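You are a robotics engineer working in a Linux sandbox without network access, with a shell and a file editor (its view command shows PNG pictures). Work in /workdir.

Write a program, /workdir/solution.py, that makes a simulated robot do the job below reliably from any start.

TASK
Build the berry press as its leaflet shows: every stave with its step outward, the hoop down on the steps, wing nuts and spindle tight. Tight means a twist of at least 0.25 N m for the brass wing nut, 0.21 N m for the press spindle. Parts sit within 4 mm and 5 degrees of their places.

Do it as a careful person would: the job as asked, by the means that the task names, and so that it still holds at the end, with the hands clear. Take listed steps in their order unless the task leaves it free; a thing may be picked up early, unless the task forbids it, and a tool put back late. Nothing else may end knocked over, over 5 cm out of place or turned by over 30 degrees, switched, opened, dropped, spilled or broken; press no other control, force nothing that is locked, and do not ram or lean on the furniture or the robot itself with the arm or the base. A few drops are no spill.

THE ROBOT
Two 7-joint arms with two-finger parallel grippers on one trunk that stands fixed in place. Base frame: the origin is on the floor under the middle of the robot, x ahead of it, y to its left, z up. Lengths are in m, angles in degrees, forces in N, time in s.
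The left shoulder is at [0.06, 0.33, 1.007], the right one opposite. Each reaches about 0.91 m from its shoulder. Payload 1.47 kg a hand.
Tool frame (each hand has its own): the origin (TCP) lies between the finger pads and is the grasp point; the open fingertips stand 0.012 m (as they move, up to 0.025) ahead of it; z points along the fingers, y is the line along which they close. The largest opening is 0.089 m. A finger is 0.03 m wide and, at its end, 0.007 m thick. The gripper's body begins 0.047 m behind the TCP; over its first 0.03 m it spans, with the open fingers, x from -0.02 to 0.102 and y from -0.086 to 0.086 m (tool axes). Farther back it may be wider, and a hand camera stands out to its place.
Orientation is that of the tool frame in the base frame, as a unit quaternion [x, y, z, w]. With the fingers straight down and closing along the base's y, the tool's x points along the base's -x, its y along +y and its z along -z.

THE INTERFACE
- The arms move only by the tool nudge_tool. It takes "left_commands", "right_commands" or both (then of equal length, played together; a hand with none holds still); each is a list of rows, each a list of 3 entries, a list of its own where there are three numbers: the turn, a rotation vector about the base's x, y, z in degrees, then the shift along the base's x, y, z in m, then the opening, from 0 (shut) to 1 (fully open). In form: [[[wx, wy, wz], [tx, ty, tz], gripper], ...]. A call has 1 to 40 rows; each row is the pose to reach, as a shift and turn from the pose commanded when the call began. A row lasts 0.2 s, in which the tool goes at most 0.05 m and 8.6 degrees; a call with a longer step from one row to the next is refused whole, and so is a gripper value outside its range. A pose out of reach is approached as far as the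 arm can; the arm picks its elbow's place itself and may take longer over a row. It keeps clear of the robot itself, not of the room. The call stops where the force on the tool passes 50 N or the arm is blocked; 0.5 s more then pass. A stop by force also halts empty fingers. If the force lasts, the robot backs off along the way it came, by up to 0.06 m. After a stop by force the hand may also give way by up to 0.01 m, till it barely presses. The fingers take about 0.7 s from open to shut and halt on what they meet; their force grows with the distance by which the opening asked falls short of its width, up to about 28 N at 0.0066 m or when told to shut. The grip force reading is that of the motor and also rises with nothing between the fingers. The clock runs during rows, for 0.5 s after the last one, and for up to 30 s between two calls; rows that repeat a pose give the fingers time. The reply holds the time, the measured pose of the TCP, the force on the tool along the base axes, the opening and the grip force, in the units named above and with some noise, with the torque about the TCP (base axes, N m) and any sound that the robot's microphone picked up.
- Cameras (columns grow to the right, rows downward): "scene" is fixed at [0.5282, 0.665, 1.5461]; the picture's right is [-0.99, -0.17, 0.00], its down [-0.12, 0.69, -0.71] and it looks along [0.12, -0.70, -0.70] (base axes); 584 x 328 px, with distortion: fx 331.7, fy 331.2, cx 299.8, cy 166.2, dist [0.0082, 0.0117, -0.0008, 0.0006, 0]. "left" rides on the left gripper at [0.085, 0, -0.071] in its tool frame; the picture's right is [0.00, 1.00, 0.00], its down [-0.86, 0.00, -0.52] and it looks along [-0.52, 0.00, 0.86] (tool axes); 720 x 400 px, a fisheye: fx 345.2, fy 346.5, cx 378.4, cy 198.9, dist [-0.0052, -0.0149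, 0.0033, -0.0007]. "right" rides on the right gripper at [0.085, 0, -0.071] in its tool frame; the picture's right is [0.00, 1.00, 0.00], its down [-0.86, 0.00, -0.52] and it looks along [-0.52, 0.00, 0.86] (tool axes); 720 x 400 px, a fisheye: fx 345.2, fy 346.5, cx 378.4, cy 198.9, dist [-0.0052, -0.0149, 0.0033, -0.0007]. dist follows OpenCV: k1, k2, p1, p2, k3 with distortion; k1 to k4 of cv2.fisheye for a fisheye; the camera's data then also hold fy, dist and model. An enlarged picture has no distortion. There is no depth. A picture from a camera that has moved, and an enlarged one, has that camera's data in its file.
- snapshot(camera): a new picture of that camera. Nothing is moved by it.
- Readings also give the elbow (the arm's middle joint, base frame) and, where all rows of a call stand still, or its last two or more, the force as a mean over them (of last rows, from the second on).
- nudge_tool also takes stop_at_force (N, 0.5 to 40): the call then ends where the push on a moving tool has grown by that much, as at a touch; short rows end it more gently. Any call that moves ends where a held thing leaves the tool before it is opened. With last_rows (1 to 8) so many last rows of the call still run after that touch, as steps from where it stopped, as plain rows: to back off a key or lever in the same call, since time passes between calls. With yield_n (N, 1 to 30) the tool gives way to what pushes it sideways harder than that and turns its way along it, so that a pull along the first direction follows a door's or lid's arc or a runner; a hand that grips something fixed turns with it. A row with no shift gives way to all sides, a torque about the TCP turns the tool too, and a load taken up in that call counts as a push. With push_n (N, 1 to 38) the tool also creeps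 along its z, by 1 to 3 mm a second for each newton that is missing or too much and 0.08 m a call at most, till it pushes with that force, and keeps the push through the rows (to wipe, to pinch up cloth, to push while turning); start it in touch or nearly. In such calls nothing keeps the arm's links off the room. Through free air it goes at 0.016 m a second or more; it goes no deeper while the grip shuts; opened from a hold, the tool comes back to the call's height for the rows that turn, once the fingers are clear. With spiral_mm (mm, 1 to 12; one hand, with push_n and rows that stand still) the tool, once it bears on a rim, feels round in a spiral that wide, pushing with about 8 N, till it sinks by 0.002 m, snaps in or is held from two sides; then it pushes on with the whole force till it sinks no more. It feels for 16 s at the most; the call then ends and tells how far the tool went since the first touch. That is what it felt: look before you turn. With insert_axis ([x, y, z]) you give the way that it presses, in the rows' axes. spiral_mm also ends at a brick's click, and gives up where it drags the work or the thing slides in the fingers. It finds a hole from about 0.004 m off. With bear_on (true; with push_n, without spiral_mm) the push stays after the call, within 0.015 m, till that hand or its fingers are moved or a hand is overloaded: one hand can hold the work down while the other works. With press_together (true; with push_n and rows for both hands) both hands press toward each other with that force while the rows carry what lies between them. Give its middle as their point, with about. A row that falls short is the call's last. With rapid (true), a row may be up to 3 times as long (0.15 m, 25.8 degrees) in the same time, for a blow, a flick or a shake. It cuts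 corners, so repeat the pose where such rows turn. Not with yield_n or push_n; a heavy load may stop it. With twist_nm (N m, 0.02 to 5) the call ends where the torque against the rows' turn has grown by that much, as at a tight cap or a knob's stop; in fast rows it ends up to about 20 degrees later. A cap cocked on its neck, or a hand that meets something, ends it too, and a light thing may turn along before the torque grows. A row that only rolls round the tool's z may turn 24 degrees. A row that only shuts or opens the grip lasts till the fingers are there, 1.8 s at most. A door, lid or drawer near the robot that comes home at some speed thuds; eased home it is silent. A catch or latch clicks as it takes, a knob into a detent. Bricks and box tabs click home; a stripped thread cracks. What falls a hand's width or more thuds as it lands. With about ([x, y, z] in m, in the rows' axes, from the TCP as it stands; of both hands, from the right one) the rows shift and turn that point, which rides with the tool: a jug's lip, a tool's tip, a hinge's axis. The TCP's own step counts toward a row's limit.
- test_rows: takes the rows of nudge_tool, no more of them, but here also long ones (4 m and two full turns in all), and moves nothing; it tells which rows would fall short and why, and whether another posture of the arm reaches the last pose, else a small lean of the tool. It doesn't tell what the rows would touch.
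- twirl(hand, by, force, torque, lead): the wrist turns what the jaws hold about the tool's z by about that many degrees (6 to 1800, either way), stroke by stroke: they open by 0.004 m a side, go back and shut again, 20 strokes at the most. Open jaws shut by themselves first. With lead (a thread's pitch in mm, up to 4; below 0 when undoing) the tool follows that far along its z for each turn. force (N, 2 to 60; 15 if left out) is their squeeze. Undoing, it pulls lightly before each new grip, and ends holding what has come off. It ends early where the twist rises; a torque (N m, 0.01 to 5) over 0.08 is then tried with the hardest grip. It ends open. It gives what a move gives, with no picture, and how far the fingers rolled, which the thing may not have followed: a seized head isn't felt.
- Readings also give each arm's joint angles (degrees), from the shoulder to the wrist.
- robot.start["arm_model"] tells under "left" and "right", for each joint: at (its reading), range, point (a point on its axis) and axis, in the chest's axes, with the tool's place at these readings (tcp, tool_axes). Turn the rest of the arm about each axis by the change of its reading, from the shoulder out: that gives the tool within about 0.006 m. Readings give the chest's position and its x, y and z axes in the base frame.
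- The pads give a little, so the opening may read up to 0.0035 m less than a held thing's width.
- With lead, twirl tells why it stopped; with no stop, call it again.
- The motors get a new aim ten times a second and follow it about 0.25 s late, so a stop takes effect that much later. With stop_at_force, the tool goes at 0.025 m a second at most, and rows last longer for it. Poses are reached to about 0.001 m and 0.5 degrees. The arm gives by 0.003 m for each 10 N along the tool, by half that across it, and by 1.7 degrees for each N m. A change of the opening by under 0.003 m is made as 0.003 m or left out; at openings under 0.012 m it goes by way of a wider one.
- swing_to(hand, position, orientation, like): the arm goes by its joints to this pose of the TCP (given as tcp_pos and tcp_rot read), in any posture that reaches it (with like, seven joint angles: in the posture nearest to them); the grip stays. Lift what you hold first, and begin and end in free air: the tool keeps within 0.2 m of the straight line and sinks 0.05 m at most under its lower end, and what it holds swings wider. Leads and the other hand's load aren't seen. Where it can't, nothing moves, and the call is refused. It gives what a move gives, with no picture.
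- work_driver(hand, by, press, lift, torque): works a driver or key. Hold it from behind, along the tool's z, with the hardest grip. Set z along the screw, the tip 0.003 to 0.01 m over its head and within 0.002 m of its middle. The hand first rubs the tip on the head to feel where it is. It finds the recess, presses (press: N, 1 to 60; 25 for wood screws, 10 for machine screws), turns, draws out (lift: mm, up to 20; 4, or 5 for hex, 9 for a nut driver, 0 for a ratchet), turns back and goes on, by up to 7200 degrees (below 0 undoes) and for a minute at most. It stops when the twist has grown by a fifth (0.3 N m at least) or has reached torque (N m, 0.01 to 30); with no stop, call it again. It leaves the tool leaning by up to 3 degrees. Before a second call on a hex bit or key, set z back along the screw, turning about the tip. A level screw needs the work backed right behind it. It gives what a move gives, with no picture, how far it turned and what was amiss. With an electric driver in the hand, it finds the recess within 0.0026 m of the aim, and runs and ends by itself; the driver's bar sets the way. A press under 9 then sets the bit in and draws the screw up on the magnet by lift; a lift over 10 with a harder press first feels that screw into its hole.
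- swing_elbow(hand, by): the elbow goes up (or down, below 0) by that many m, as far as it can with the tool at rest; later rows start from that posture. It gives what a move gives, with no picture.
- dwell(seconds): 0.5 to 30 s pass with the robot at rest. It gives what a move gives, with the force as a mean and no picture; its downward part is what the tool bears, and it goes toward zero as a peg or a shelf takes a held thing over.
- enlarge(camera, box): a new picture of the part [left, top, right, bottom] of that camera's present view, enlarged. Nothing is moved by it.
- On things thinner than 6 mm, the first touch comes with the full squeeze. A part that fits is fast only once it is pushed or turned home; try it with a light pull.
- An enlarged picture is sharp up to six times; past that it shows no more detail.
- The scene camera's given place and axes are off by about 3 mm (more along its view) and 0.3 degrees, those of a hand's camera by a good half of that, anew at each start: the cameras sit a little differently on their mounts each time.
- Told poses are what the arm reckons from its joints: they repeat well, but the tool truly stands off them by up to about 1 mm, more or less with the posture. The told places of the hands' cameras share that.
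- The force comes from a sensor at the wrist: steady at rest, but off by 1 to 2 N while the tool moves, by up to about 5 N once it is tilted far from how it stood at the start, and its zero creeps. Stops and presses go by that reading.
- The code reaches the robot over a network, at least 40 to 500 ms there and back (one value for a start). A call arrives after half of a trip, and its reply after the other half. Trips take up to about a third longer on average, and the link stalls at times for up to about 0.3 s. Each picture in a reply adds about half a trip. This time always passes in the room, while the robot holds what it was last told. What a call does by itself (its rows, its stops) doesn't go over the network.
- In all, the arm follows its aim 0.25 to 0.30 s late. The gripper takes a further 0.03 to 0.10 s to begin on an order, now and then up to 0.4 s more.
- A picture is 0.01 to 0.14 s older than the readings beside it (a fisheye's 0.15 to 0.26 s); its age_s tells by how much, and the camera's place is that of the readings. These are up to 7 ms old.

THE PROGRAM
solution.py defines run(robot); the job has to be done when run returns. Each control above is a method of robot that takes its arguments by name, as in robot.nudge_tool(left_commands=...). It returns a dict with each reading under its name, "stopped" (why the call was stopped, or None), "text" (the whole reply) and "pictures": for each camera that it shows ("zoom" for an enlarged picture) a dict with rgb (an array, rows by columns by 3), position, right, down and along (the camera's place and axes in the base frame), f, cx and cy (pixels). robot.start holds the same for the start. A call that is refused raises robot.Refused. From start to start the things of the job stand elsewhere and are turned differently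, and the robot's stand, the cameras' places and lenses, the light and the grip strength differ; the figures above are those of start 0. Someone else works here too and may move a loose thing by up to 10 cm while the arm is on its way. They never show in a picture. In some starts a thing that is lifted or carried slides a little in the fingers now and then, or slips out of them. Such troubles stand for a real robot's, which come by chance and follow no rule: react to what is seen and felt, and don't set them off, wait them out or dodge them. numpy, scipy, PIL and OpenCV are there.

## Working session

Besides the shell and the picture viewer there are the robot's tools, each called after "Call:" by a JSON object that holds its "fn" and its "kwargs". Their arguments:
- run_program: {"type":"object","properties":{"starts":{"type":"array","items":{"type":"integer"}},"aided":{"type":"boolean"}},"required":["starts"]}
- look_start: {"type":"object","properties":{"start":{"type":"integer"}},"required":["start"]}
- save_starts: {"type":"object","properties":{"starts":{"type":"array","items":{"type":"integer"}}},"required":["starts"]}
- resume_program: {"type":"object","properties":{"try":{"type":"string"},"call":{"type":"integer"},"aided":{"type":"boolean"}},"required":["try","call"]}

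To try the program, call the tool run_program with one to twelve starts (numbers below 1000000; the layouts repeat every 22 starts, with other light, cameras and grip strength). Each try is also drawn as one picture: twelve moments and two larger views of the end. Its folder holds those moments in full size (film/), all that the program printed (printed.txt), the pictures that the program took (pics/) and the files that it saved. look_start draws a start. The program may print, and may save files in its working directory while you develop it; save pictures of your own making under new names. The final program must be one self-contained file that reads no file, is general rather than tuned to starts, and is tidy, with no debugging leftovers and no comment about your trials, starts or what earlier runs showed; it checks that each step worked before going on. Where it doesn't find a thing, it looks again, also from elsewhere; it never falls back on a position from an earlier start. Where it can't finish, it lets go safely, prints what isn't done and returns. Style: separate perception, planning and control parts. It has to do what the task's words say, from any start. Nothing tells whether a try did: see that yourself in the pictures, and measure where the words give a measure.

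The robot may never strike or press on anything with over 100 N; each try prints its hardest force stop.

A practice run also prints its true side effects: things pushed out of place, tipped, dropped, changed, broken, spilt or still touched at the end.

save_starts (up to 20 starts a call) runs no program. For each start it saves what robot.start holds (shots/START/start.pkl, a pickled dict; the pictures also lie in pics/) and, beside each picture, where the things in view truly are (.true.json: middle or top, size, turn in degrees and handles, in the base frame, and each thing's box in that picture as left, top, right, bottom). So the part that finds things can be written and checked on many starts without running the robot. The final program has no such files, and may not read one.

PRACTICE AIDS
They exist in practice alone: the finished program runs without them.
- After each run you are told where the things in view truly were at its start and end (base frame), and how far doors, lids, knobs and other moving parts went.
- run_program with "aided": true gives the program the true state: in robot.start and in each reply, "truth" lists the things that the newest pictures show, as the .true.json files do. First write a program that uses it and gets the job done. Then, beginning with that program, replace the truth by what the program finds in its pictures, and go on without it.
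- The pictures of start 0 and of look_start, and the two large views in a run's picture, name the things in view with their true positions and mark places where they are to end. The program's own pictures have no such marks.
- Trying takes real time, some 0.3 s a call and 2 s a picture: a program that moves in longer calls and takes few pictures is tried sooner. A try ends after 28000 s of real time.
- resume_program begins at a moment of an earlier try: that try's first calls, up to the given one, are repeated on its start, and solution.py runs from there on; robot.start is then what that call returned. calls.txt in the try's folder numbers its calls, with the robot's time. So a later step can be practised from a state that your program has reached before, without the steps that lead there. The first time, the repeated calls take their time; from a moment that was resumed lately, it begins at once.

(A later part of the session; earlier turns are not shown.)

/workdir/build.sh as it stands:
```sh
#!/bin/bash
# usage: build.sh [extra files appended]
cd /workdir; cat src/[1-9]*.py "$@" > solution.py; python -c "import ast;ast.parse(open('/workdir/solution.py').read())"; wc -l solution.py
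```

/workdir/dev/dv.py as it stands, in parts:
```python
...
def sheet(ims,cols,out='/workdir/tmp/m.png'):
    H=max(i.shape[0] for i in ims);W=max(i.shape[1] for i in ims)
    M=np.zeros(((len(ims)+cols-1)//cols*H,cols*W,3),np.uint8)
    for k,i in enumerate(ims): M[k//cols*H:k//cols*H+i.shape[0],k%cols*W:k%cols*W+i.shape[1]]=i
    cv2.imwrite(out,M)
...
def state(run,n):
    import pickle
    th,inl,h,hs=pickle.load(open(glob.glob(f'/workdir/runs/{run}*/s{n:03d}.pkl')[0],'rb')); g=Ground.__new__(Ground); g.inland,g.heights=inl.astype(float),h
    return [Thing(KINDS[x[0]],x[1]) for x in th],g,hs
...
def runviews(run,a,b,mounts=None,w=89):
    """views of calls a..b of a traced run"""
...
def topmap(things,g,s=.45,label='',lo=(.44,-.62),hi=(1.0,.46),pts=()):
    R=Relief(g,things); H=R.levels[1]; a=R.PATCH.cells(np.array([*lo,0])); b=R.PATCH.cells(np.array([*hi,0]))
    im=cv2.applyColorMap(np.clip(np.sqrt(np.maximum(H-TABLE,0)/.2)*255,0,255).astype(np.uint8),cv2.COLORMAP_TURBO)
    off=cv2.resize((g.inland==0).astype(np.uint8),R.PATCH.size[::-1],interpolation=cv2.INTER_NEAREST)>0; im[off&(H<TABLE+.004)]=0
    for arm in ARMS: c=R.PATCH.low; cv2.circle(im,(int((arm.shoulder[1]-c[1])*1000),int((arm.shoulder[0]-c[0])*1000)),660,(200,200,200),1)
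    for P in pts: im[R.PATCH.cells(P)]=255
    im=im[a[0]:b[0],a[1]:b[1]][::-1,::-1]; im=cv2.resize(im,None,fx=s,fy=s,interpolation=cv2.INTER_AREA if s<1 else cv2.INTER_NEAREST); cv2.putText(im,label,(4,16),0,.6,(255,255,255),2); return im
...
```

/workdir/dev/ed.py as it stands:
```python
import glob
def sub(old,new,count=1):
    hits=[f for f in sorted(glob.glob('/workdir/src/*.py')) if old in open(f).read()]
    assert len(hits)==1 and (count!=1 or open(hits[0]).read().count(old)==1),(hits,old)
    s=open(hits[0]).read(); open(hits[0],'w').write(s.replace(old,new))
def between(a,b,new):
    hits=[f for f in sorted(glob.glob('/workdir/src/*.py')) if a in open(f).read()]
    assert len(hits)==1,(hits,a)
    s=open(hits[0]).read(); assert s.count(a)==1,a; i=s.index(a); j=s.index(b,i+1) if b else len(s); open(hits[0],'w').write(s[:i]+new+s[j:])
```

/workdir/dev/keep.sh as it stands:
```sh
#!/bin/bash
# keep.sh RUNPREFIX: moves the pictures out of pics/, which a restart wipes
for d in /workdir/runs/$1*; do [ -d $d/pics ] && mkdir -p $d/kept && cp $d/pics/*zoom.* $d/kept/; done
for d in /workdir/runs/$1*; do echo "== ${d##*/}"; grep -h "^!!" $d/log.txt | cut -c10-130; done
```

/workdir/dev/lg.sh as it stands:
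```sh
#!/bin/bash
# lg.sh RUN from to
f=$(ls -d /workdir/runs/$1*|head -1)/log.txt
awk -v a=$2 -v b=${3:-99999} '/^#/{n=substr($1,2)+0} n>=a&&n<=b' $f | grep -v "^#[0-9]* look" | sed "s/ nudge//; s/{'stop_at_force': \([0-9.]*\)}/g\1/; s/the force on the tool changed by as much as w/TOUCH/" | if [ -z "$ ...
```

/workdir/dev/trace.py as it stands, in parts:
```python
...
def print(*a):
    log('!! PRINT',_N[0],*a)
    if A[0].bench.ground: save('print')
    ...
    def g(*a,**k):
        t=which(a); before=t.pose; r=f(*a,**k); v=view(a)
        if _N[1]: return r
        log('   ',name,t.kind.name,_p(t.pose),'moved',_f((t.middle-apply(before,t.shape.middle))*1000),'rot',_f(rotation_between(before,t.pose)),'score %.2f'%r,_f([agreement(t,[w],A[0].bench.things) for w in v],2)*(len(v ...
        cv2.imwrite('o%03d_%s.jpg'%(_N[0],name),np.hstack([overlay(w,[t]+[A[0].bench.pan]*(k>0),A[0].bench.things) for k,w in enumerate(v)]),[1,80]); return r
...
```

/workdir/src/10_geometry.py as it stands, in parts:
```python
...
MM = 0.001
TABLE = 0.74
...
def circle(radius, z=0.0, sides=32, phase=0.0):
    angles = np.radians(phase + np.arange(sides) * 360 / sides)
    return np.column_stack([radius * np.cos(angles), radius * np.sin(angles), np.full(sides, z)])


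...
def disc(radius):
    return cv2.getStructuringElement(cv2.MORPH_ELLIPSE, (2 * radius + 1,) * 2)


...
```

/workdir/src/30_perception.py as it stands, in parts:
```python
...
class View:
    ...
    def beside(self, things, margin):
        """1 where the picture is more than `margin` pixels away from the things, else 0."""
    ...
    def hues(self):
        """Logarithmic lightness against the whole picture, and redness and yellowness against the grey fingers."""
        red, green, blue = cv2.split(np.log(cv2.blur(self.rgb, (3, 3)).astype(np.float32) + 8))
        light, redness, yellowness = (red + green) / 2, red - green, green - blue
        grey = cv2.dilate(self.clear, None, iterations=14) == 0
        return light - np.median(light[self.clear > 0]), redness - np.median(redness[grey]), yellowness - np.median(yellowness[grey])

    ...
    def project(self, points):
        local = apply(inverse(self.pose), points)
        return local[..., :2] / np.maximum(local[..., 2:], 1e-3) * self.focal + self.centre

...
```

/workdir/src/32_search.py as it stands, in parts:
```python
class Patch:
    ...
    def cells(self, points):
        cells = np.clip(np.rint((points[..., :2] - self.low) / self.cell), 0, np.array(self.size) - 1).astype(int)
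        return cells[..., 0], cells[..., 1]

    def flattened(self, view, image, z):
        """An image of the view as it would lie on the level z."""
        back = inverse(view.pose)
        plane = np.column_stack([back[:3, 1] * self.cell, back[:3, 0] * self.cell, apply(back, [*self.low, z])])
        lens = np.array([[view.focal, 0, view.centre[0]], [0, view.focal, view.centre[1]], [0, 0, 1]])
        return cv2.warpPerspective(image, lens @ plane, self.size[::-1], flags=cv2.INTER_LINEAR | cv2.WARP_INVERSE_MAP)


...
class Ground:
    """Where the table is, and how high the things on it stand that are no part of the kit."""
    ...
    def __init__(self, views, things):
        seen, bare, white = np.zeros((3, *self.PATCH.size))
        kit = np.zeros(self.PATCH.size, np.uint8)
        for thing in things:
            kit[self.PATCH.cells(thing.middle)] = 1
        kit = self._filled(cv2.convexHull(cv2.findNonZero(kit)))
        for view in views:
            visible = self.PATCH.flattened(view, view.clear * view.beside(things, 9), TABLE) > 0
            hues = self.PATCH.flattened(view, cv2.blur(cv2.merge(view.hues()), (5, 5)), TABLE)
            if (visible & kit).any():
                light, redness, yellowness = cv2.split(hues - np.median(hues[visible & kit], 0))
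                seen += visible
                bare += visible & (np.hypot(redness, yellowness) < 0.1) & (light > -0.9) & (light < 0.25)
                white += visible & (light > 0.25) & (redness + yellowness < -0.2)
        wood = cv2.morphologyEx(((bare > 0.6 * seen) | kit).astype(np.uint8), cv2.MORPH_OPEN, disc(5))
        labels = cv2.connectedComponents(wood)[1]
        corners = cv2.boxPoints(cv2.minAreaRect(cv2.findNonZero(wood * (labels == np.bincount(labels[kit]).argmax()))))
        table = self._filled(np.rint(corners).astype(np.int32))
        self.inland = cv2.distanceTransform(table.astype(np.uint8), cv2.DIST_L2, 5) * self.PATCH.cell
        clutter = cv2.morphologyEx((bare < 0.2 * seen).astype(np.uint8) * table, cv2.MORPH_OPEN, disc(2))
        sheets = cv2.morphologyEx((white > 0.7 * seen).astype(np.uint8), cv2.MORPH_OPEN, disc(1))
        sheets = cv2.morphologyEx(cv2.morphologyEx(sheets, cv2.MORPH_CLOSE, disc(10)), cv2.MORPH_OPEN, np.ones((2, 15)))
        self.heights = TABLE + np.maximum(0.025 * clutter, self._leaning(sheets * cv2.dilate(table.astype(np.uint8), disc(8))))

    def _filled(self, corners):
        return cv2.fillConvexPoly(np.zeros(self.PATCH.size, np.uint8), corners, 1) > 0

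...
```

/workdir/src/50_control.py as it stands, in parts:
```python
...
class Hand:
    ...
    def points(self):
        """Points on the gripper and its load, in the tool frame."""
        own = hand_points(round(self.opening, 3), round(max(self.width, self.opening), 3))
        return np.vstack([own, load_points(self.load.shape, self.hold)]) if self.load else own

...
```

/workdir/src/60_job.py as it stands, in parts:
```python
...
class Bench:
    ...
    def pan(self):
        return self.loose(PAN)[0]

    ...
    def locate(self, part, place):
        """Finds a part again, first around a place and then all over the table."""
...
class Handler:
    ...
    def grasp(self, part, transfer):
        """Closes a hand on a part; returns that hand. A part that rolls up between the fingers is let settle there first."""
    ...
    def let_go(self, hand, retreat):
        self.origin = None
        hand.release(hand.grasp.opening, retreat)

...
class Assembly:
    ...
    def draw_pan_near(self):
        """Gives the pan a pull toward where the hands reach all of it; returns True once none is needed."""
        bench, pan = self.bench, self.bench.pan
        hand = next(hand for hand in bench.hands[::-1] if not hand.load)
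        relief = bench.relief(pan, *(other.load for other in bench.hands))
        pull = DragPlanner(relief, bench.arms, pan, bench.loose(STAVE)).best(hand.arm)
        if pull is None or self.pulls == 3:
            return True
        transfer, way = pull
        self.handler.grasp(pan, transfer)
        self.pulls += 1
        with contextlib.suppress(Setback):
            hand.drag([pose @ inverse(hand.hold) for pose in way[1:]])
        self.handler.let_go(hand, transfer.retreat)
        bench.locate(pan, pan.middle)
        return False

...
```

Call:
{"fn": "run_program", "kwargs": {"starts": [86,110,103,76], "aided": true}}

```text
start 86: the program ran to its end; ended at 183 s after 69 calls; force stops 0; side effects: none; picture: runs/026_start86/film.png
truly, at the start (base frame, m): berry press pan middle [0.775, 0.095, 0.825], turned -87.0 degrees; oak stave middle [0.567, 0.382, 0.8], turned -7.0 degrees; oak stave middle [0.561, 0.335, 0.8], turned -7.0 degrees; oak stave middle [0.555, 0.287, 0.8], turned -7.0 degrees; oak stave middle [0.623, 0.375, 0.8], turned -7.0 degrees; oak stave middle [0.616, 0.327, 0.8], turned -7.0 degrees; oak stave middle [0.61, 0.28, 0.8], turned -7.0 degrees; oak stave middle [0.551, -0.098, 0.8], turned -179.0 degrees; oak stave middle [0.551, -0.146, 0.8], turned -179.0 degrees; oak stave middle [0.552, -0.194, 0.8], turned -179.0 degrees; oak stave middle [0.607, -0.098, 0.8], turned -179.0 degrees; oak stave middle [0.607, -0.146, 0.8], turned -179.0 degrees; oak stave middle [0.608, -0.194, 0.8], turned -179.0 degrees; steel hoop middle [0.769, 0.372, 0.748], turned -169.0 degrees; round pressing plate middle [0.815, -0.151, 0.766], turned 38.0 degrees; oak cross beam middle [0.594, 0.073, 0.754],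 turned -79.0 degrees
truly, at the end (base frame, m): berry press pan middle [0.635, 0.034, 0.825], turned -70.0 degrees; oak stave middle [0.567, 0.382, 0.8], turned -7.0 degrees; oak stave middle [0.561, 0.335, 0.8], turned -7.0 degrees; oak stave middle [0.555, 0.287, 0.8], turned -7.0 degrees; oak stave middle [0.623, 0.375, 0.8], turned -7.0 degrees; oak stave middle [0.616, 0.327, 0.8], turned -7.0 degrees; oak stave middle [0.61, 0.28, 0.8], turned -7.0 degrees; oak stave middle [0.551, -0.098, 0.8], turned -179.0 degrees; oak stave middle [0.551, -0.146, 0.8], turned -179.0 degrees; oak stave middle [0.552, -0.194, 0.8], turned -179.0 degrees; oak stave middle [0.607, -0.098, 0.8], turned -179.0 degrees; oak stave middle [0.607, -0.146, 0.8], turned -179.0 degrees; oak stave middle [0.608, -0.194, 0.8], turned -179.0 degrees; steel hoop middle [0.769, 0.372, 0.748], turned -169.0 degrees; round pressing plate middle [0.815, -0.151, 0.766], turned 38.0 degrees; oak cross beam middle [0.682, 0.21, 0.754], turned 0.0 degrees

start 110: the program ran to its end; ended at 144 s after 55 calls; force stops 0; side effects: none; picture: runs/026_start110/film.png
truly, at the start (base frame, m): berry press pan middle [0.757, -0.015, 0.825], turned -93.0 degrees; oak stave middle [0.563, 0.325, 0.8], turned 1.0 degrees; oak stave middle [0.563, 0.277, 0.8], turned 1.0 degrees; oak stave middle [0.564, 0.229, 0.8], turned 1.0 degrees; oak stave middle [0.619, 0.326, 0.8], turned 1.0 degrees; oak stave middle [0.619, 0.278, 0.8], turned 1.0 degrees; oak stave middle [0.62, 0.23, 0.8], turned 1.0 degrees; oak stave middle [0.536, -0.177, 0.8], turned -180.0 degrees; oak stave middle [0.536, -0.225, 0.8], turned -180.0 degrees; oak stave middle [0.536, -0.273, 0.8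], turned -180.0 degrees; oak stave middle [0.592, -0.177, 0.8], turned -180.0 degrees; oak stave middle [0.592, -0.225, 0.8], turned -180.0 degrees; oak stave middle [0.592, -0.273, 0.8], turned -180.0 degrees; steel hoop middle [0.772, 0.246, 0.748], turned -24.0 degrees; round pressing plate middle [0.739, -0.238, 0.766], turned -9.0 degrees; oak cross beam middle [0.566, 0.034, 0.754], turned -73.0 degrees
truly, at the end (base frame, m): berry press pan middle [0.601, -0.05, 0.825], turned -57.0 degrees; oak stave middle [0.563, 0.325, 0.8], turned 1.0 degrees; oak stave middle [0.563, 0.277, 0.8], turned 1.0 degrees; oak stave middle [0.564, 0.229, 0.8], turned 1.0 degrees; oak stave middle [0.619, 0.326, 0.8], turned 1.0 degrees; oak stave middle [0.619, 0.278, 0.8], turned 1.0 degrees; oak stave middle [0.62, 0.23, 0.8], turned 1.0 degrees; oak stave middle [0.536, -0.177, 0.8], turned -180.0 degrees; oak stave middle [0.536, -0.225, 0.8], turned -180.0 degrees; oak stave middle [0.536, -0.273, 0.8], turned -180.0 degrees; oak stave middle [0.592, -0.177, 0.8], turned -180.0 degrees; oak stave middle [0.592, -0.225, 0.8], turned -180.0 degrees; oak stave middle [0.592, -0.273, 0.8], turned -180.0 degrees; steel hoop middle [0.772, 0.246, 0.748], turned -24.0 degrees; round pressing plate middle [0.739, -0.238, 0.766], turned -9.0 degrees; oak cross beam middle [0.621, 0.13, 0.754], turned -20.0 degrees

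start 103: the program ran to its end; ended at 145 s after 55 calls; force stops 0; side effects: none; picture: runs/026_start103/film.png
truly, at the start (base frame, m): berry press pan middle [0.73, 0.0, 0.825], turned -90.0 degrees; oak stave middle [0.562, 0.283, 0.8], turned 0.0 degrees; oak stave middle [0.562, 0.235, 0.8], turned 0.0 degrees; oak stave middle [0.562, 0.187, 0.8], turned 0.0 degrees; oak stave middle [0.618, 0.283, 0.8], turned 0.0 degrees; oak stave middle [0.618, 0.235, 0.8], turned 0.0 degrees; oak stave middle [0.618, 0.187, 0.8], turned 0.0 degrees; oak stave middle [0.562, -0.187, 0.8], turned -180.0 degrees; oak stave middle [0.562, -0.235, 0.8], turned -180.0 degrees; oak stave middle [0.562, -0.283, 0.8], turned -180.0 degrees; oak stave middle [0.618, -0.187, 0.8], turned -180.0 degrees; oak stave middle [0.618, -0.235, 0.8], turned -180.0 degrees; oak stave middle [0.618, -0.283, 0.8], turned -180.0 degrees; steel hoop middle [0.765, 0.245, 0.748], turned -90.0 degrees; round pressing plate middle [0.795, -0.225, 0.766], turned 137.0 degrees; oak cross beam middle [0.56, 0.0, 0.754], turned -90.0 degrees
truly, at the end (base frame, m): berry press pan middle [0.6, -0.061, 0.825], turned -50.0 degrees; oak stave middle [0.562, 0.283, 0.8], turned 0.0 degrees; oak stave middle [0.562, 0.235, 0.8], turned 0.0 degrees; oak stave middle [0.562, 0.187, 0.8], turned 0.0 degrees; oak stave middle [0.618, 0.283, 0.8], turned 0.0 degrees; oak stave middle [0.618, 0.235, 0.8], turned 0.0 degrees; oak stave middle [0.618, 0.187, 0.8], turned 0.0 degrees; oak stave middle [0.562, -0.187, 0.8], turned -180.0 degrees; oak stave middle [0.562, -0.235, 0.8], turned -180.0 degrees; oak stave middle [0.562, -0.283, 0.8], turned -180.0 degrees; oak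 stave middle [0.618, -0.187, 0.8], turned -180.0 degrees; oak stave middle [0.618, -0.235, 0.8], turned -180.0 degrees; oak stave middle [0.618, -0.283, 0.8], turned -180.0 degrees; steel hoop middle [0.765, 0.245, 0.748], turned -90.0 degrees; round pressing plate middle [0.795, -0.225, 0.766], turned 137.0 degrees; oak cross beam middle [0.68, 0.109, 0.754], turned 0.0 degrees

start 76: the program ran to its end; ended at 140 s after 54 calls; force stops 0; side effects: none; picture: runs/026_start76/film.png
truly, at the start (base frame, m): berry press pan middle [0.691, -0.005, 0.825], turned -86.0 degrees; oak stave middle [0.533, 0.277, 0.8], turned 0.0 degrees; oak stave middle [0.533, 0.229, 0.8], turned 0.0 degrees; oak stave middle [0.533, 0.181, 0.8], turned 0.0 degrees; oak stave middle [0.589, 0.276, 0.8], turned 0.0 degrees; oak stave middle [0.589, 0.228, 0.8], turned 0.0 degrees; oak stave middle [0.589, 0.18, 0.8], turned 0.0 degrees; oak stave middle [0.54, -0.197, 0.8], turned 178.0 degrees; oak stave middle [0.539, -0.245, 0.8], turned 178.0 degrees; oak stave middle [0.537, -0.292, 0.8], turned 178.0 degrees; oak stave middle [0.596, -0.198, 0.8], turned 178.0 degrees; oak stave middle [0.595, -0.246, 0.8], turned 178.0 degrees; oak stave middle [0.593, -0.294, 0.8], turned 178.0 degrees; steel hoop middle [0.776, 0.261, 0.748], turned -1.0 degrees; round pressing plate middle [0.73, -0.223, 0.766], turned 175.0 degrees; oak cross beam middle [0.515, 0.001, 0.754], turned -89.0 degrees
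truly, at the end (base frame, m): berry press pan middle [0.593, -0.069, 0.825], turned -63.0 degrees; oak stave middle [0.533, 0.277, 0.8], turned 0.0 degrees; oak stave middle [0.533, 0.229, 0.8], turned 0.0 degrees; oak stave middle [0.533, 0.181, 0.8], turned 0.0 degrees; oak stave middle [0.589, 0.276, 0.8], turned 0.0 degrees; oak stave middle [0.589, 0.228, 0.8], turned 0.0 degrees; oak stave middle [0.589, 0.18, 0.8], turned 0.0 degrees; oak stave middle [0.54, -0.197, 0.8], turned 178.0 degrees; oak stave middle [0.539, -0.245, 0.8], turned 178.0 degrees; oak stave middle [0.537, -0.292, 0.8], turned 178.0 degrees; oak stave middle [0.596, -0.198, 0.8], turned 178.0 degrees; oak stave middle [0.595, -0.246, 0.8], turned 178.0 degrees; oak stave middle [0.593, -0.294, 0.8], turned 178.0 degrees; steel hoop middle [0.776, 0.261, 0.748], turned -1.0 degrees; round pressing plate middle [0.73, -0.223, 0.766], turned 175.0 degrees; oak cross beam middle [0.661, 0.11, 0.754], turned 0.0 degrees
```

```bash
cd /workdir && dev/keep.sh 026; ./build.sh dev/trace.py; for s in 110 103 76 86; do dev/lg.sh 026_start$s 31 46 | grep -v "SAVE\|w88" | sed 's/^#[0-9]* t[0-9]* r//' | cut -c1-110; echo; done
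```

```text
== 026_start103
54 The berry press is built.
== 026_start110
54 The berry press is built.
== 026_start76
53 The berry press is built.
== 026_start86
68 The berry press is built.
2271 solution.py
 14 g7 (717.4 33.9 789.9 y-137.7 t15.0) F 0.0 0.2 0.0 w30.1 j7 175  
 2  (717.4 33.7 789.9 y-138.2 t15.1) F -0.5 0.0 0.1 w22.4 j7 175  
 3  (712.9 30.8 790.0 y-136.1 t15.7) F 9.7 5.0 -0.2 w22.0 j7 172 e 3.4 0.8 0.6 
 4  (704.4 26.5 790.0 y-133.4 t15.4) F 13.8 5.5 -0.1 w22.4 j7 169 e 2.0 -0.6 0.8 
 3  (696.6 23.4 790.2 y-131.6 t15.5) F 15.0 3.9 -0.2 w22.4 j7 168  
 5  (682.7 17.9 790.2 y-128.0 t15.4) F 15.1 5.0 0.2 w22.4 j7 165  
 9  (655.6 5.6 791.7 y-121.3 t15.3) F 15.7 3.5 0.0 w22.4 j7 159 e 2.8 -1.3 2.2 
 14  (613.5 -10.7 792.1 y-112.5 t15.3) F 18.2 3.7 0.8 w22.4 j7 151 e 3.3 -0.4 2.7 
 18  (555.6 -32.0 791.9 y-102.1 t15.3) F 19.4 3.9 4.0 w23.1 j7 141 e 2.2 0.9 2.1 
 6  (539.8 -37.2 791.7 y-100.0 t15.0) F 20.2 5.5 4.1 w22.7 j7 139  
 6 {'yield_n': 2} (539.9 -37.1 791.7 y-100.3 t14.4) F 4.0 0.3 0.5 w22.7 j7 139  
 2  (538.3 -36.8 790.7 y-100.3 t14.4) F 1.7 0.0 0.1 w29.0 j7 139  
 13 g10 (538.8 -36.2 850.2 y-100.3 t14.4) F 0.1 0.0 0.0 w29.7 j7 136 e -1.8 0.2 -1.5 

 14 g7 (689.5 47.8 790.0 y-135.4 t7.5) F 0.0 0.7 0.5 w30.0 j7 175  
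 2  (689.9 47.4 790.2 y-135.5 t7.5) F -0.2 0.1 0.6 w22.1 j7 175  
 3  (686.7 45.0 790.2 y-133.8 t8.3) F 9.6 6.1 0.0 w21.5 j7 174 e 3.8 1.6 1.1 
 4  (677.3 39.2 789.4 y-130.3 t8.1) F 12.7 7.0 0.3 w22.1 j7 171  
 3  (670.3 35.0 788.6 y-128.1 t7.9) F 11.9 6.9 0.1 w22.4 j7 169  
 5  (657.2 26.6 787.2 y-124.5 t7.7) F 12.0 7.2 0.2 w22.8 j7 166  
 9  (631.3 9.5 786.7 y-116.9 t7.8) F 11.7 6.7 0.2 w22.8 j7 160 e -0.1 -0.2 -2.1 
 13  (594.0 -15.6 789.3 y-107.5 t7.7) F 12.3 6.5 -0.5 w22.1 j7 152  
 17  (544.8 -48.0 792.5 y-96.4 t7.7) F 13.8 7.0 -1.6 w21.5 j7 143 e 3.5 0.9 4.1 
 4  (538.3 -52.6 792.6 y-94.6 t8.1) F 17.4 7.3 3.1 w21.5 j7 140 e 3.4 0.5 4.8 
 6 {'yield_n': 2} (538.5 -52.4 792.5 y-94.5 t7.6) F 2.3 2.3 2.6 w21.5 j7 140  
 2  (537.3 -53.3 790.4 y-94.7 t7.4) F 1.2 0.8 0.6 w29.0 j7 140 e -1.2 -0.9 -2.1 
 14 g10 (538.1 -52.4 852.5 y-94.3 t7.8) F -0.1 0.9 0.0 w29.7 j7 136  

 14 g7 (632.6 8.0 794.6 y79.1 t0.4) F 0.3 -0.2 0.0 w36.9 j7 -33  
 2  (631.6 8.1 794.8 y79.4 t0.3) F -2.6 -0.3 0.9 w22.0 j7 -33  
 3  (629.0 5.7 795.0 y80.6 t1.1) F 10.3 8.1 -0.1 w22.0 j7 -34 e 3.6 2.7 -0.0 
 4  (621.4 -1.7 795.2 y82.9 t0.0) F 11.7 7.8 -0.3 w22.0 j7 -36 e 1.9 0.6 0.8 
 3  (613.3 -7.7 795.3 y84.2 t0.2) F 12.6 7.7 -0.1 w22.0 j7 -36  
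 5  (601.6 -18.4 795.5 y87.1 t0.1) F 11.9 8.3 -0.3 w22.0 j7 -38  
 9  (578.9 -38.9 795.5 y92.8 t0.7) F 13.2 8.6 -0.2 w22.0 j7 -43  
 13  (544.2 -70.0 796.5 y100.2 t0.8) F 13.6 9.6 -0.2 w22.0 j7 -49 e 1.2 1.1 2.2 
 5  (533.2 -80.1 796.7 y102.3 t0.3) F 15.9 10.6 -0.2 w22.0 j7 -51 e 2.0 1.6 2.4 
 6 {'yield_n': 2} (533.3 -80.0 796.6 y102.3 t0.2) F 3.6 2.3 -1.1 w22.0 j7 -52  
 2  (532.3 -80.5 795.4 y102.3 t0.6) F 0.4 -0.2 0.0 w36.9 j7 -52  
 13 g10 (532.0 -80.9 855.2 y102.3 t0.6) F 0.4 -0.2 -0.5 w36.9 j7 -56 e -1.3 -1.0 -1.4 
    TRACK pan * (600.4 -65.2 740.1 y-62.6 t0.1) moved -0.5 0.0 -2.2 like 0.91 TRUTH d -0.9 -0.4 0.6 dyaw 0.4 t

 14 g7 (717.5 108.7 796.5 y78.3 t29.9) F 0.4 0.0 -0.7 w36.7 j7 -55  
 2  (717.1 108.8 796.4 y78.1 t29.8) F -1.2 0.9 -0.7 w21.5 j7 -55  
 3  (714.6 106.2 796.5 y79.3 t30.0) F 8.8 5.6 -0.6 w21.5 j7 -56 e 3.9 0.9 0.2 
 4  (706.3 99.2 796.3 y81.6 t30.1) F 12.9 4.5 -0.7 w21.5 j7 -58 e 2.3 -1.8 -0.1 
 3  (699.0 94.9 796.7 y82.8 t30.2) F 13.8 3.7 -0.5 w21.5 j7 -60 e 1.6 -1.8 0.4 
 5  (685.4 87.9 797.2 y84.7 t29.9) F 15.0 3.8 -0.8 w21.5 j7 -61  
 9  (659.2 71.2 797.6 y89.6 t29.9) F 15.7 5.3 -0.6 w21.5 j7 -66 e 1.5 0.3 1.3 
 13  (618.8 46.1 797.6 y96.0 t29.9) F 14.5 4.2 -0.7 w21.5 j7 -73  
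 13  (579.0 21.5 799.3 y101.2 t29.7) F 16.0 6.6 -1.1 w21.5 j7 -78 e 1.0 2.0 3.0 
 6 {'yield_n': 2} (579.2 21.5 799.3 y101.2 t29.7) F 4.0 0.9 -0.1 w21.5 j7 -78  
 2  (576.0 22.7 797.8 y101.3 t29.6) F 0.1 0.0 -0.7 w36.3 j7 -78 e -3.2 1.2 -1.5 SHORT J -9 48 43 98 -2 38 -78 
 14 g10 (580.0 21.6 859.8 y101.3 t29.5) F 0.0 -0.1 -0.6 w36.3 j7 -77  
    TRACK pan * (646.2 46.3 740.1 y-63.9 t0.0) moved -0.8 9.2 -3.0 like 0.86 TRUTH d 0.7 0.1 0.6 dyaw 0.1 tilt
```

```bash
cd /workdir && cat > tmp/g2.py <<'E'
exec(open('dev/dv.py').read())
run='026_start86'
vs=runviews(run,0,20); th,g,hs=state(run,20); P=Ground.PATCH
ims=[]
for k,v in enumerate(vs):
    vis=P.flattened(v,v.clear*v.beside(th,9),TABLE)>0; hues=P.flattened(v,cv2.blur(cv2.merge(v.hues()),(5,5)),TABLE)
    kit=np.zeros(P.size,np.uint8)
    for t in th: kit[P.cells(t.middle)]=1
    kit=g._filled(cv2.convexHull(cv2.findNonZero(kit))); h=hues-np.median(hues[vis&kit],0)
    c=P.cells(np.array([.52,.075,0])); print(k,vis[c],h[c].round(2))
    if vis[c]:
        im=v.rgb[:,:,::-1].copy(); cv2.circle(im,tuple(v.project(np.array([.52,.075,TABLE])).astype(int)),40,(0,255,0),1); ims.append(im)
sheet(ims,len(ims))
E
OMP_NUM_THREADS=1 python tmp/g2.py
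```

```text
0 False [ 0.23 -0.05 -0.04]
1 False [-1.17 -0.18 -0.14]
2 True [ 0.34 -0.05 -0.04]
3 True [ 0.3  -0.05 -0.02]
4 False [ 0.09 -0.14 -0.15]
5 False [ 0.08 -0.15 -0.14]
6 True [ 0.29 -0.04  0.  ]
7 False [-0.82 -0.12 -0.13]
```

View /workdir/tmp/m.png

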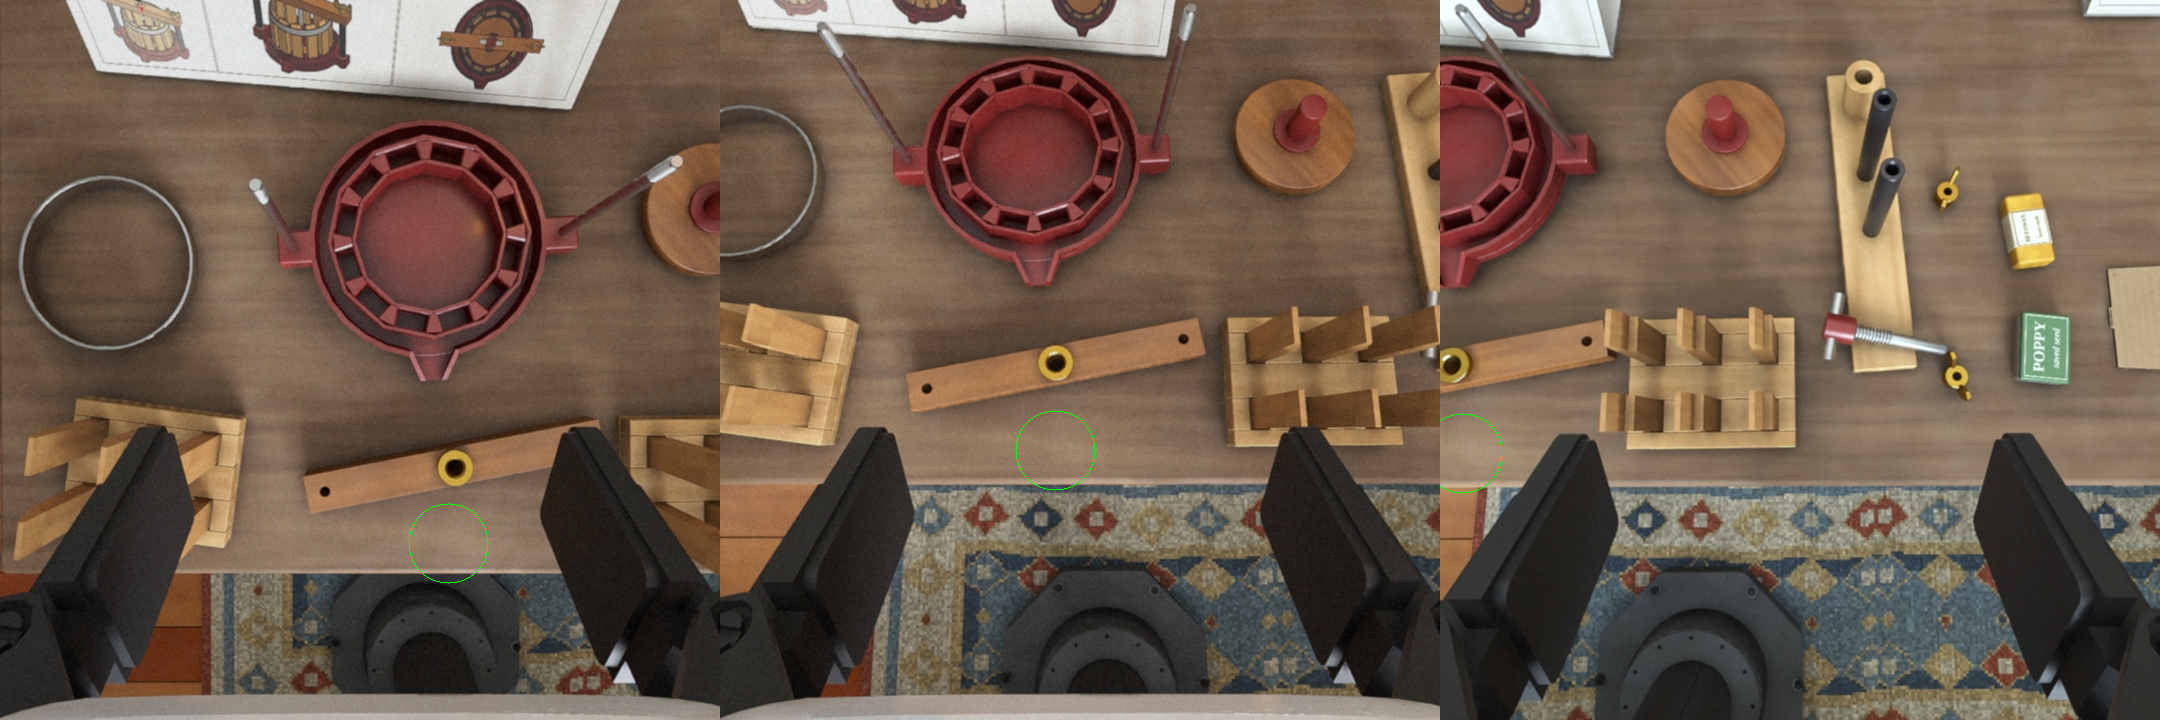

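```bash
cd /workdir && python - <<'E'
exec(open('dev/ed.py').read())
sub('''        seen, bare, white = np.zeros((3, *self.PATCH.size))''','''        seen, bare, foreign, white = np.zeros((4, *self.PATCH.size))''')
sub('''                white += visible''','''                foreign += visible & ((np.hypot(redness, yellowness) > 0.2) | (light > 0.55))
                white += visible''')
sub('''        clutter = cv2.morphologyEx((bare < 0.2 * seen).astype(np.uint8) * table, cv2.MORPH_OPEN, disc(2))
''','''        blots = cv2.connectedComponents(cv2.morphologyEx((bare < 0.2 * seen).astype(np.uint8) * table, cv2.MORPH_OPEN, disc(2)))[1]
        clutter = np.isin(blots, blots[foreign > 0.6 * seen]) & (blots > 0)
''')
sub('''        self.handler.let_go(hand, transfer.retreat)
        bench.locate(pan, pan.middle)''','''        hand.grasp = hand.grasp._replace(opening=hand.grasp.width + 6 * MM)
        self.handler.let_go(hand, transfer.retreat)
        bench.locate(pan, pan.middle)''')
E
cat > tmp/g3.py <<'E'
exec(open('dev/dv.py').read())
ims=[]
for run in sys.argv[1:]:
    vs=runviews(run,0,20); th,g0,hs=state(run,20); P=Ground.PATCH; g=Ground(vs,th)
    kit=np.zeros(P.size,np.uint8)
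    for t in th: kit[P.cells(t.middle)]=1
    kit=g._filled(cv2.convexHull(cv2.findNonZero(kit))); S=np.zeros((*P.size,3)); N=np.zeros(P.size)
    for v in vs:
        vis=P.flattened(v,v.clear*v.beside(th,9),TABLE)>0; hues=P.flattened(v,cv2.blur(cv2.merge(v.hues()),(5,5)),TABLE)
        S+=vis[...,None]*(hues-np.median(hues[vis&kit],0)); N+=vis
    S/=np.maximum(N,1)[...,None]
    n,lab=cv2.connectedComponents((np.abs(g0.heights-TABLE-.025)<1e-4).astype(np.uint8))
    for k in range(1,n):
        m=lab==k
        if m.sum()>8: print(run,P.points(0)[m].mean(0)[:2].round(2),m.sum(),'light',np.percentile(S[m][:,0],[50,95]).round(2),'hue',np.percentile(np.hypot(*S[m][:,1:].T),[50,95]).round(2),'kept',(g.heights[m]>TABLE+.01).mean().round(1))
    ims.append(topmap(th,g,.45,run,lo=(.44,-.75)))
sheet(ims,4)
E
OMP_NUM_THREADS=1 python tmp/g3.py 026_start86 026_start110 026_start103 026_start76
```

```text
026_start86 [0.52 0.06] 56 light [0.31 0.33] hue [0.05 0.06] kept 0.0
026_start86 [0.52 0.11] 17 light [0.29 0.31] hue [0.05 0.05] kept 0.0
026_start86 [ 0.7  -0.66] 3924 light [0.41 0.45] hue [0.07 0.08] kept 0.0
026_start86 [ 0.61 -0.44] 158 light [0.29 0.37] hue [0.4  0.45] kept 1.0
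026_start86 [ 0.72 -0.43] 138 light [0.63 0.73] hue [0.31 0.62] kept 1.0
026_start86 [0.93 0.16] 449 light [0.55 0.72] hue [0.26 0.29] kept 1.0
026_start86 [ 0.96 -0.62] 233 light [0.68 0.71] hue [0.28 0.28] kept 1.0
026_start110 [ 0.67 -0.7 ] 1571 light [0.43 0.47] hue [0.07 0.08] kept 0.0
026_start110 [ 0.61 -0.54] 172 light [0.25 0.36] hue [0.42 0.46] kept 1.0
026_start110 [ 0.72 -0.53] 160 light [0.59 0.66] hue [0.3  0.57] kept 1.0
026_start110 [0.91 0.03] 451 light [0.47 0.6 ] hue [0.28 0.3 ] kept 1.0
026_start110 [ 0.96 -0.68] 148 light [0.6  0.66] hue [0.33 0.33] kept 1.0
026_start103 [ 0.67 -0.7 ] 1589 light [0.4  0.45] hue [0.07 0.07] kept 0.0
026_start103 [ 0.61 -0.54] 177 light [0.24 0.36] hue [0.39 0.43] kept 1.0
026_start103 [ 0.72 -0.53] 165 light [0.54 0.58] hue [0.3  0.52] kept 1.0
026_start103 [0.92 0.01] 432 light [0.5  0.53] hue [0.27 0.29] kept 1.0
026_start103 [ 0.96 -0.68] 160 light [0.55 0.57] hue [0.31 0.32] kept 1.0
026_start76 [ 0.67 -0.7 ] 1586 light [0.44 0.46] hue [0.07 0.1 ] kept 0.0
026_start76 [ 0.61 -0.54] 171 light [0.25 0.33] hue [0.39 0.46] kept 1.0
026_start76 [ 0.72 -0.53] 163 light [0.49 0.53] hue [0.29 0.58] kept 1.0
026_start76 [0.92 0.13] 400 light [0.53 0.58] hue [0.28 0.28] kept 1.0
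026_start76 [ 0.96 -0.68] 168 light [0.52 0.53] hue [0.3 0.3] kept 1.0
026_start76 [ 0.99 -0.07] 10 light [0.44 0.53] hue [0.23 0.24] kept 1.0
```

```bash
cd /workdir && ls && wc -l src/*.py && cat build.sh && grep -n "foreign" -B25 -A25 src/32_search.py src/30_perception.py | head -150
```

```text
build.sh
dev
mont.py
pics
runs
shots
solution.py
src
start0
tmp
   256 src/10_geometry.py
   183 src/20_kit.py
   280 src/30_perception.py
   304 src/32_search.py
   111 src/40_arm.py
   355 src/42_planner.py
   201 src/50_control.py
   501 src/60_job.py
  2191 total
#!/bin/bash
# usage: build.sh [extra files appended]
cd /workdir; cat src/[1-9]*.py "$@" > solution.py; python -c "import ast;ast.parse(open('/workdir/solution.py').read())"; wc -l solution.py
src/32_search.py-168-        return shares
src/32_search.py-169-
src/32_search.py-170-    views = [view for view in views if view.covers(view.project(thing.middle))]
src/32_search.py-171-    chance, poses = np.random.default_rng(seed), []
src/32_search.py-172-    for attitude in Rotation.from_quat(chance.normal(size=(150, 4))).as_matrix():
src/32_search.py-173-        middle = thing.middle
src/32_search.py-174-        for spread in (1, 0.5, 0.25, 0.15):
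src/32_search.py-175-            attitudes = Rotation.from_rotvec(chance.normal(0, 20 * spread, (150, 3)), degrees=True).as_matrix() @ attitude
src/32_search.py-176-            middles = middle + chance.normal(0, 5 * MM * spread, (150, 3))
src/32_search.py-177-            k = np.argmax(colouring(attitudes, middles))
src/32_search.py-178-            attitude, middle = attitudes[k], middles[k]
src/32_search.py-179-        poses.append(frame(middle - attitude @ thing.shape.middle, attitude[:, 1], attitude[:, 2]))
src/32_search.py-180-    trials = [thing.at(thing.pose) for _ in range(3)]
src/32_search.py-181-    for k, trial in enumerate(trials):
src/32_search.py-182-        best_fit(trial, poses[k::3], views, others, (5, 5, 5, 15, 15, 15))
src/32_search.py-183-        trial.likeness = likeness(trial, views, others)
src/32_search.py-184-    return surest_first([thing, *(trial for trial in trials if not overlaps(trial, others))])[0]
src/32_search.py-185-
src/32_search.py-186-
src/32_search.py-187-class Ground:
src/32_search.py-188-    """Where the table is, and how high the things on it stand that are no part of the kit."""
src/32_search.py-189-
src/32_search.py-190-    PATCH = Patch((0.3, -0.75), (1.1, 0.65), 4 * MM)
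src/32_search.py-191-
src/32_search.py-192-    def __init__(self, views, things):
src/32_search.py:193:        seen, bare, foreign, white = np.zeros((4, *self.PATCH.size))
src/32_search.py-194-        kit = np.zeros(self.PATCH.size, np.uint8)
src/32_search.py-195-        for thing in things:
src/32_search.py-196-            kit[self.PATCH.cells(thing.middle)] = 1
src/32_search.py-197-        kit = self._filled(cv2.convexHull(cv2.findNonZero(kit)))
src/32_search.py-198-        for view in views:
src/32_search.py-199-            visible = self.PATCH.flattened(view, view.clear * view.beside(things, 9), TABLE) > 0
src/32_search.py-200-            hues = self.PATCH.flattened(view, cv2.blur(cv2.merge(view.hues()), (5, 5)), TABLE)
src/32_search.py-201-            if (visible & kit).any():
src/32_search.py-202-                light, redness, yellowness = cv2.split(hues - np.median(hues[visible & kit], 0))
src/32_search.py-203-                seen += visible
src/32_search.py-204-                bare += visible & (np.hypot(redness, yellowness) < 0.1) & (light > -0.9) & (light < 0.25)
src/32_search.py:205:                foreign += visible & ((np.hypot(redness, yellowness) > 0.2) | (light > 0.55))
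src/32_search.py-206-                white += visible & (light > 0.25) & (redness + yellowness < -0.2)
src/32_search.py-207-        wood = cv2.morphologyEx(((bare > 0.6 * seen) | kit).astype(np.uint8), cv2.MORPH_OPEN, disc(5))
src/32_search.py-208-        labels = cv2.connectedComponents(wood)[1]
src/32_search.py-209-        corners = cv2.boxPoints(cv2.minAreaRect(cv2.findNonZero(wood * (labels == np.bincount(labels[kit]).argmax()))))
src/32_search.py-210-        table = self._filled(np.rint(corners).astype(np.int32))
src/32_search.py-211-        self.inland = cv2.distanceTransform(table.astype(np.uint8), cv2.DIST_L2, 5) * self.PATCH.cell
src/32_search.py-212-        blots = cv2.connectedComponents(cv2.morphologyEx((bare < 0.2 * seen).astype(np.uint8) * table, cv2.MORPH_OPEN, disc(2)))[1]
src/32_search.py:213:        clutter = np.isin(blots, blots[foreign > 0.6 * seen]) & (blots > 0)
src/32_search.py-214-        sheets = cv2.morphologyEx((white > 0.7 * seen).astype(np.uint8), cv2.MORPH_OPEN, disc(1))
src/32_search.py-215-        sheets = cv2.morphologyEx(cv2.morphologyEx(sheets, cv2.MORPH_CLOSE, disc(10)), cv2.MORPH_OPEN, np.ones((2, 15)))
src/32_search.py-216-        self.heights = TABLE + np.maximum(0.025 * clutter, self._leaning(sheets * cv2.dilate(table.astype(np.uint8), disc(8))))
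src/32_search.py-217-
src/32_search.py-218-    def _filled(self, corners):
src/32_search.py-219-        return cv2.fillConvexPoly(np.zeros(self.PATCH.size, np.uint8), corners, 1) > 0
src/32_search.py-220-
src/32_search.py-221-    def _leaning(self, sheets):
src/32_search.py-222-        """Heights of leaflets that stand on their near edges and lean away from the robot."""
src/32_search.py-223-        behind = np.cumsum(np.maximum.accumulate(sheets * (self.PATCH.points(0)[..., 0] > 0.65)), 0) * self.PATCH.cell
src/32_search.py-224-        return np.minimum(2.5 * behind, 0.27)
src/32_search.py-225-
src/32_search.py-226-    def from_edge(self, points):
src/32_search.py-227-        """How far inside the table's edge the outermost of the points lies."""
src/32_search.py-228-        return self.inland[self.PATCH.cells(np.asarray(points))].min()
src/32_search.py-229-
src/32_search.py-230-
src/32_search.py-231-def staves_in(rack, views, others):
src/32_search.py-232-    """The staves that stand in a rack, each turned the way that its step shows."""
src/32_search.py-233-    staves = [Thing(STAVE, levelled(rack.pose) @ shift(slot)) for slot in RACK_SLOTS]
src/32_search.py-234-    for stave in staves * 2:
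src/32_search.py-235-        around = [other for other in [*others, rack, *staves] if other is not stave]
src/32_search.py-236-        ways = [Thing(STAVE, stave.pose @ turn(Z * angle)) for angle in (0, 180)]
src/32_search.py-237-        for way in ways:
src/32_search.py-238-            fit_pose(way, views, around, 2 * MM, (1, 1, 0.5, 0.3, 0.3, 1), finest=0.5 * MM)
```

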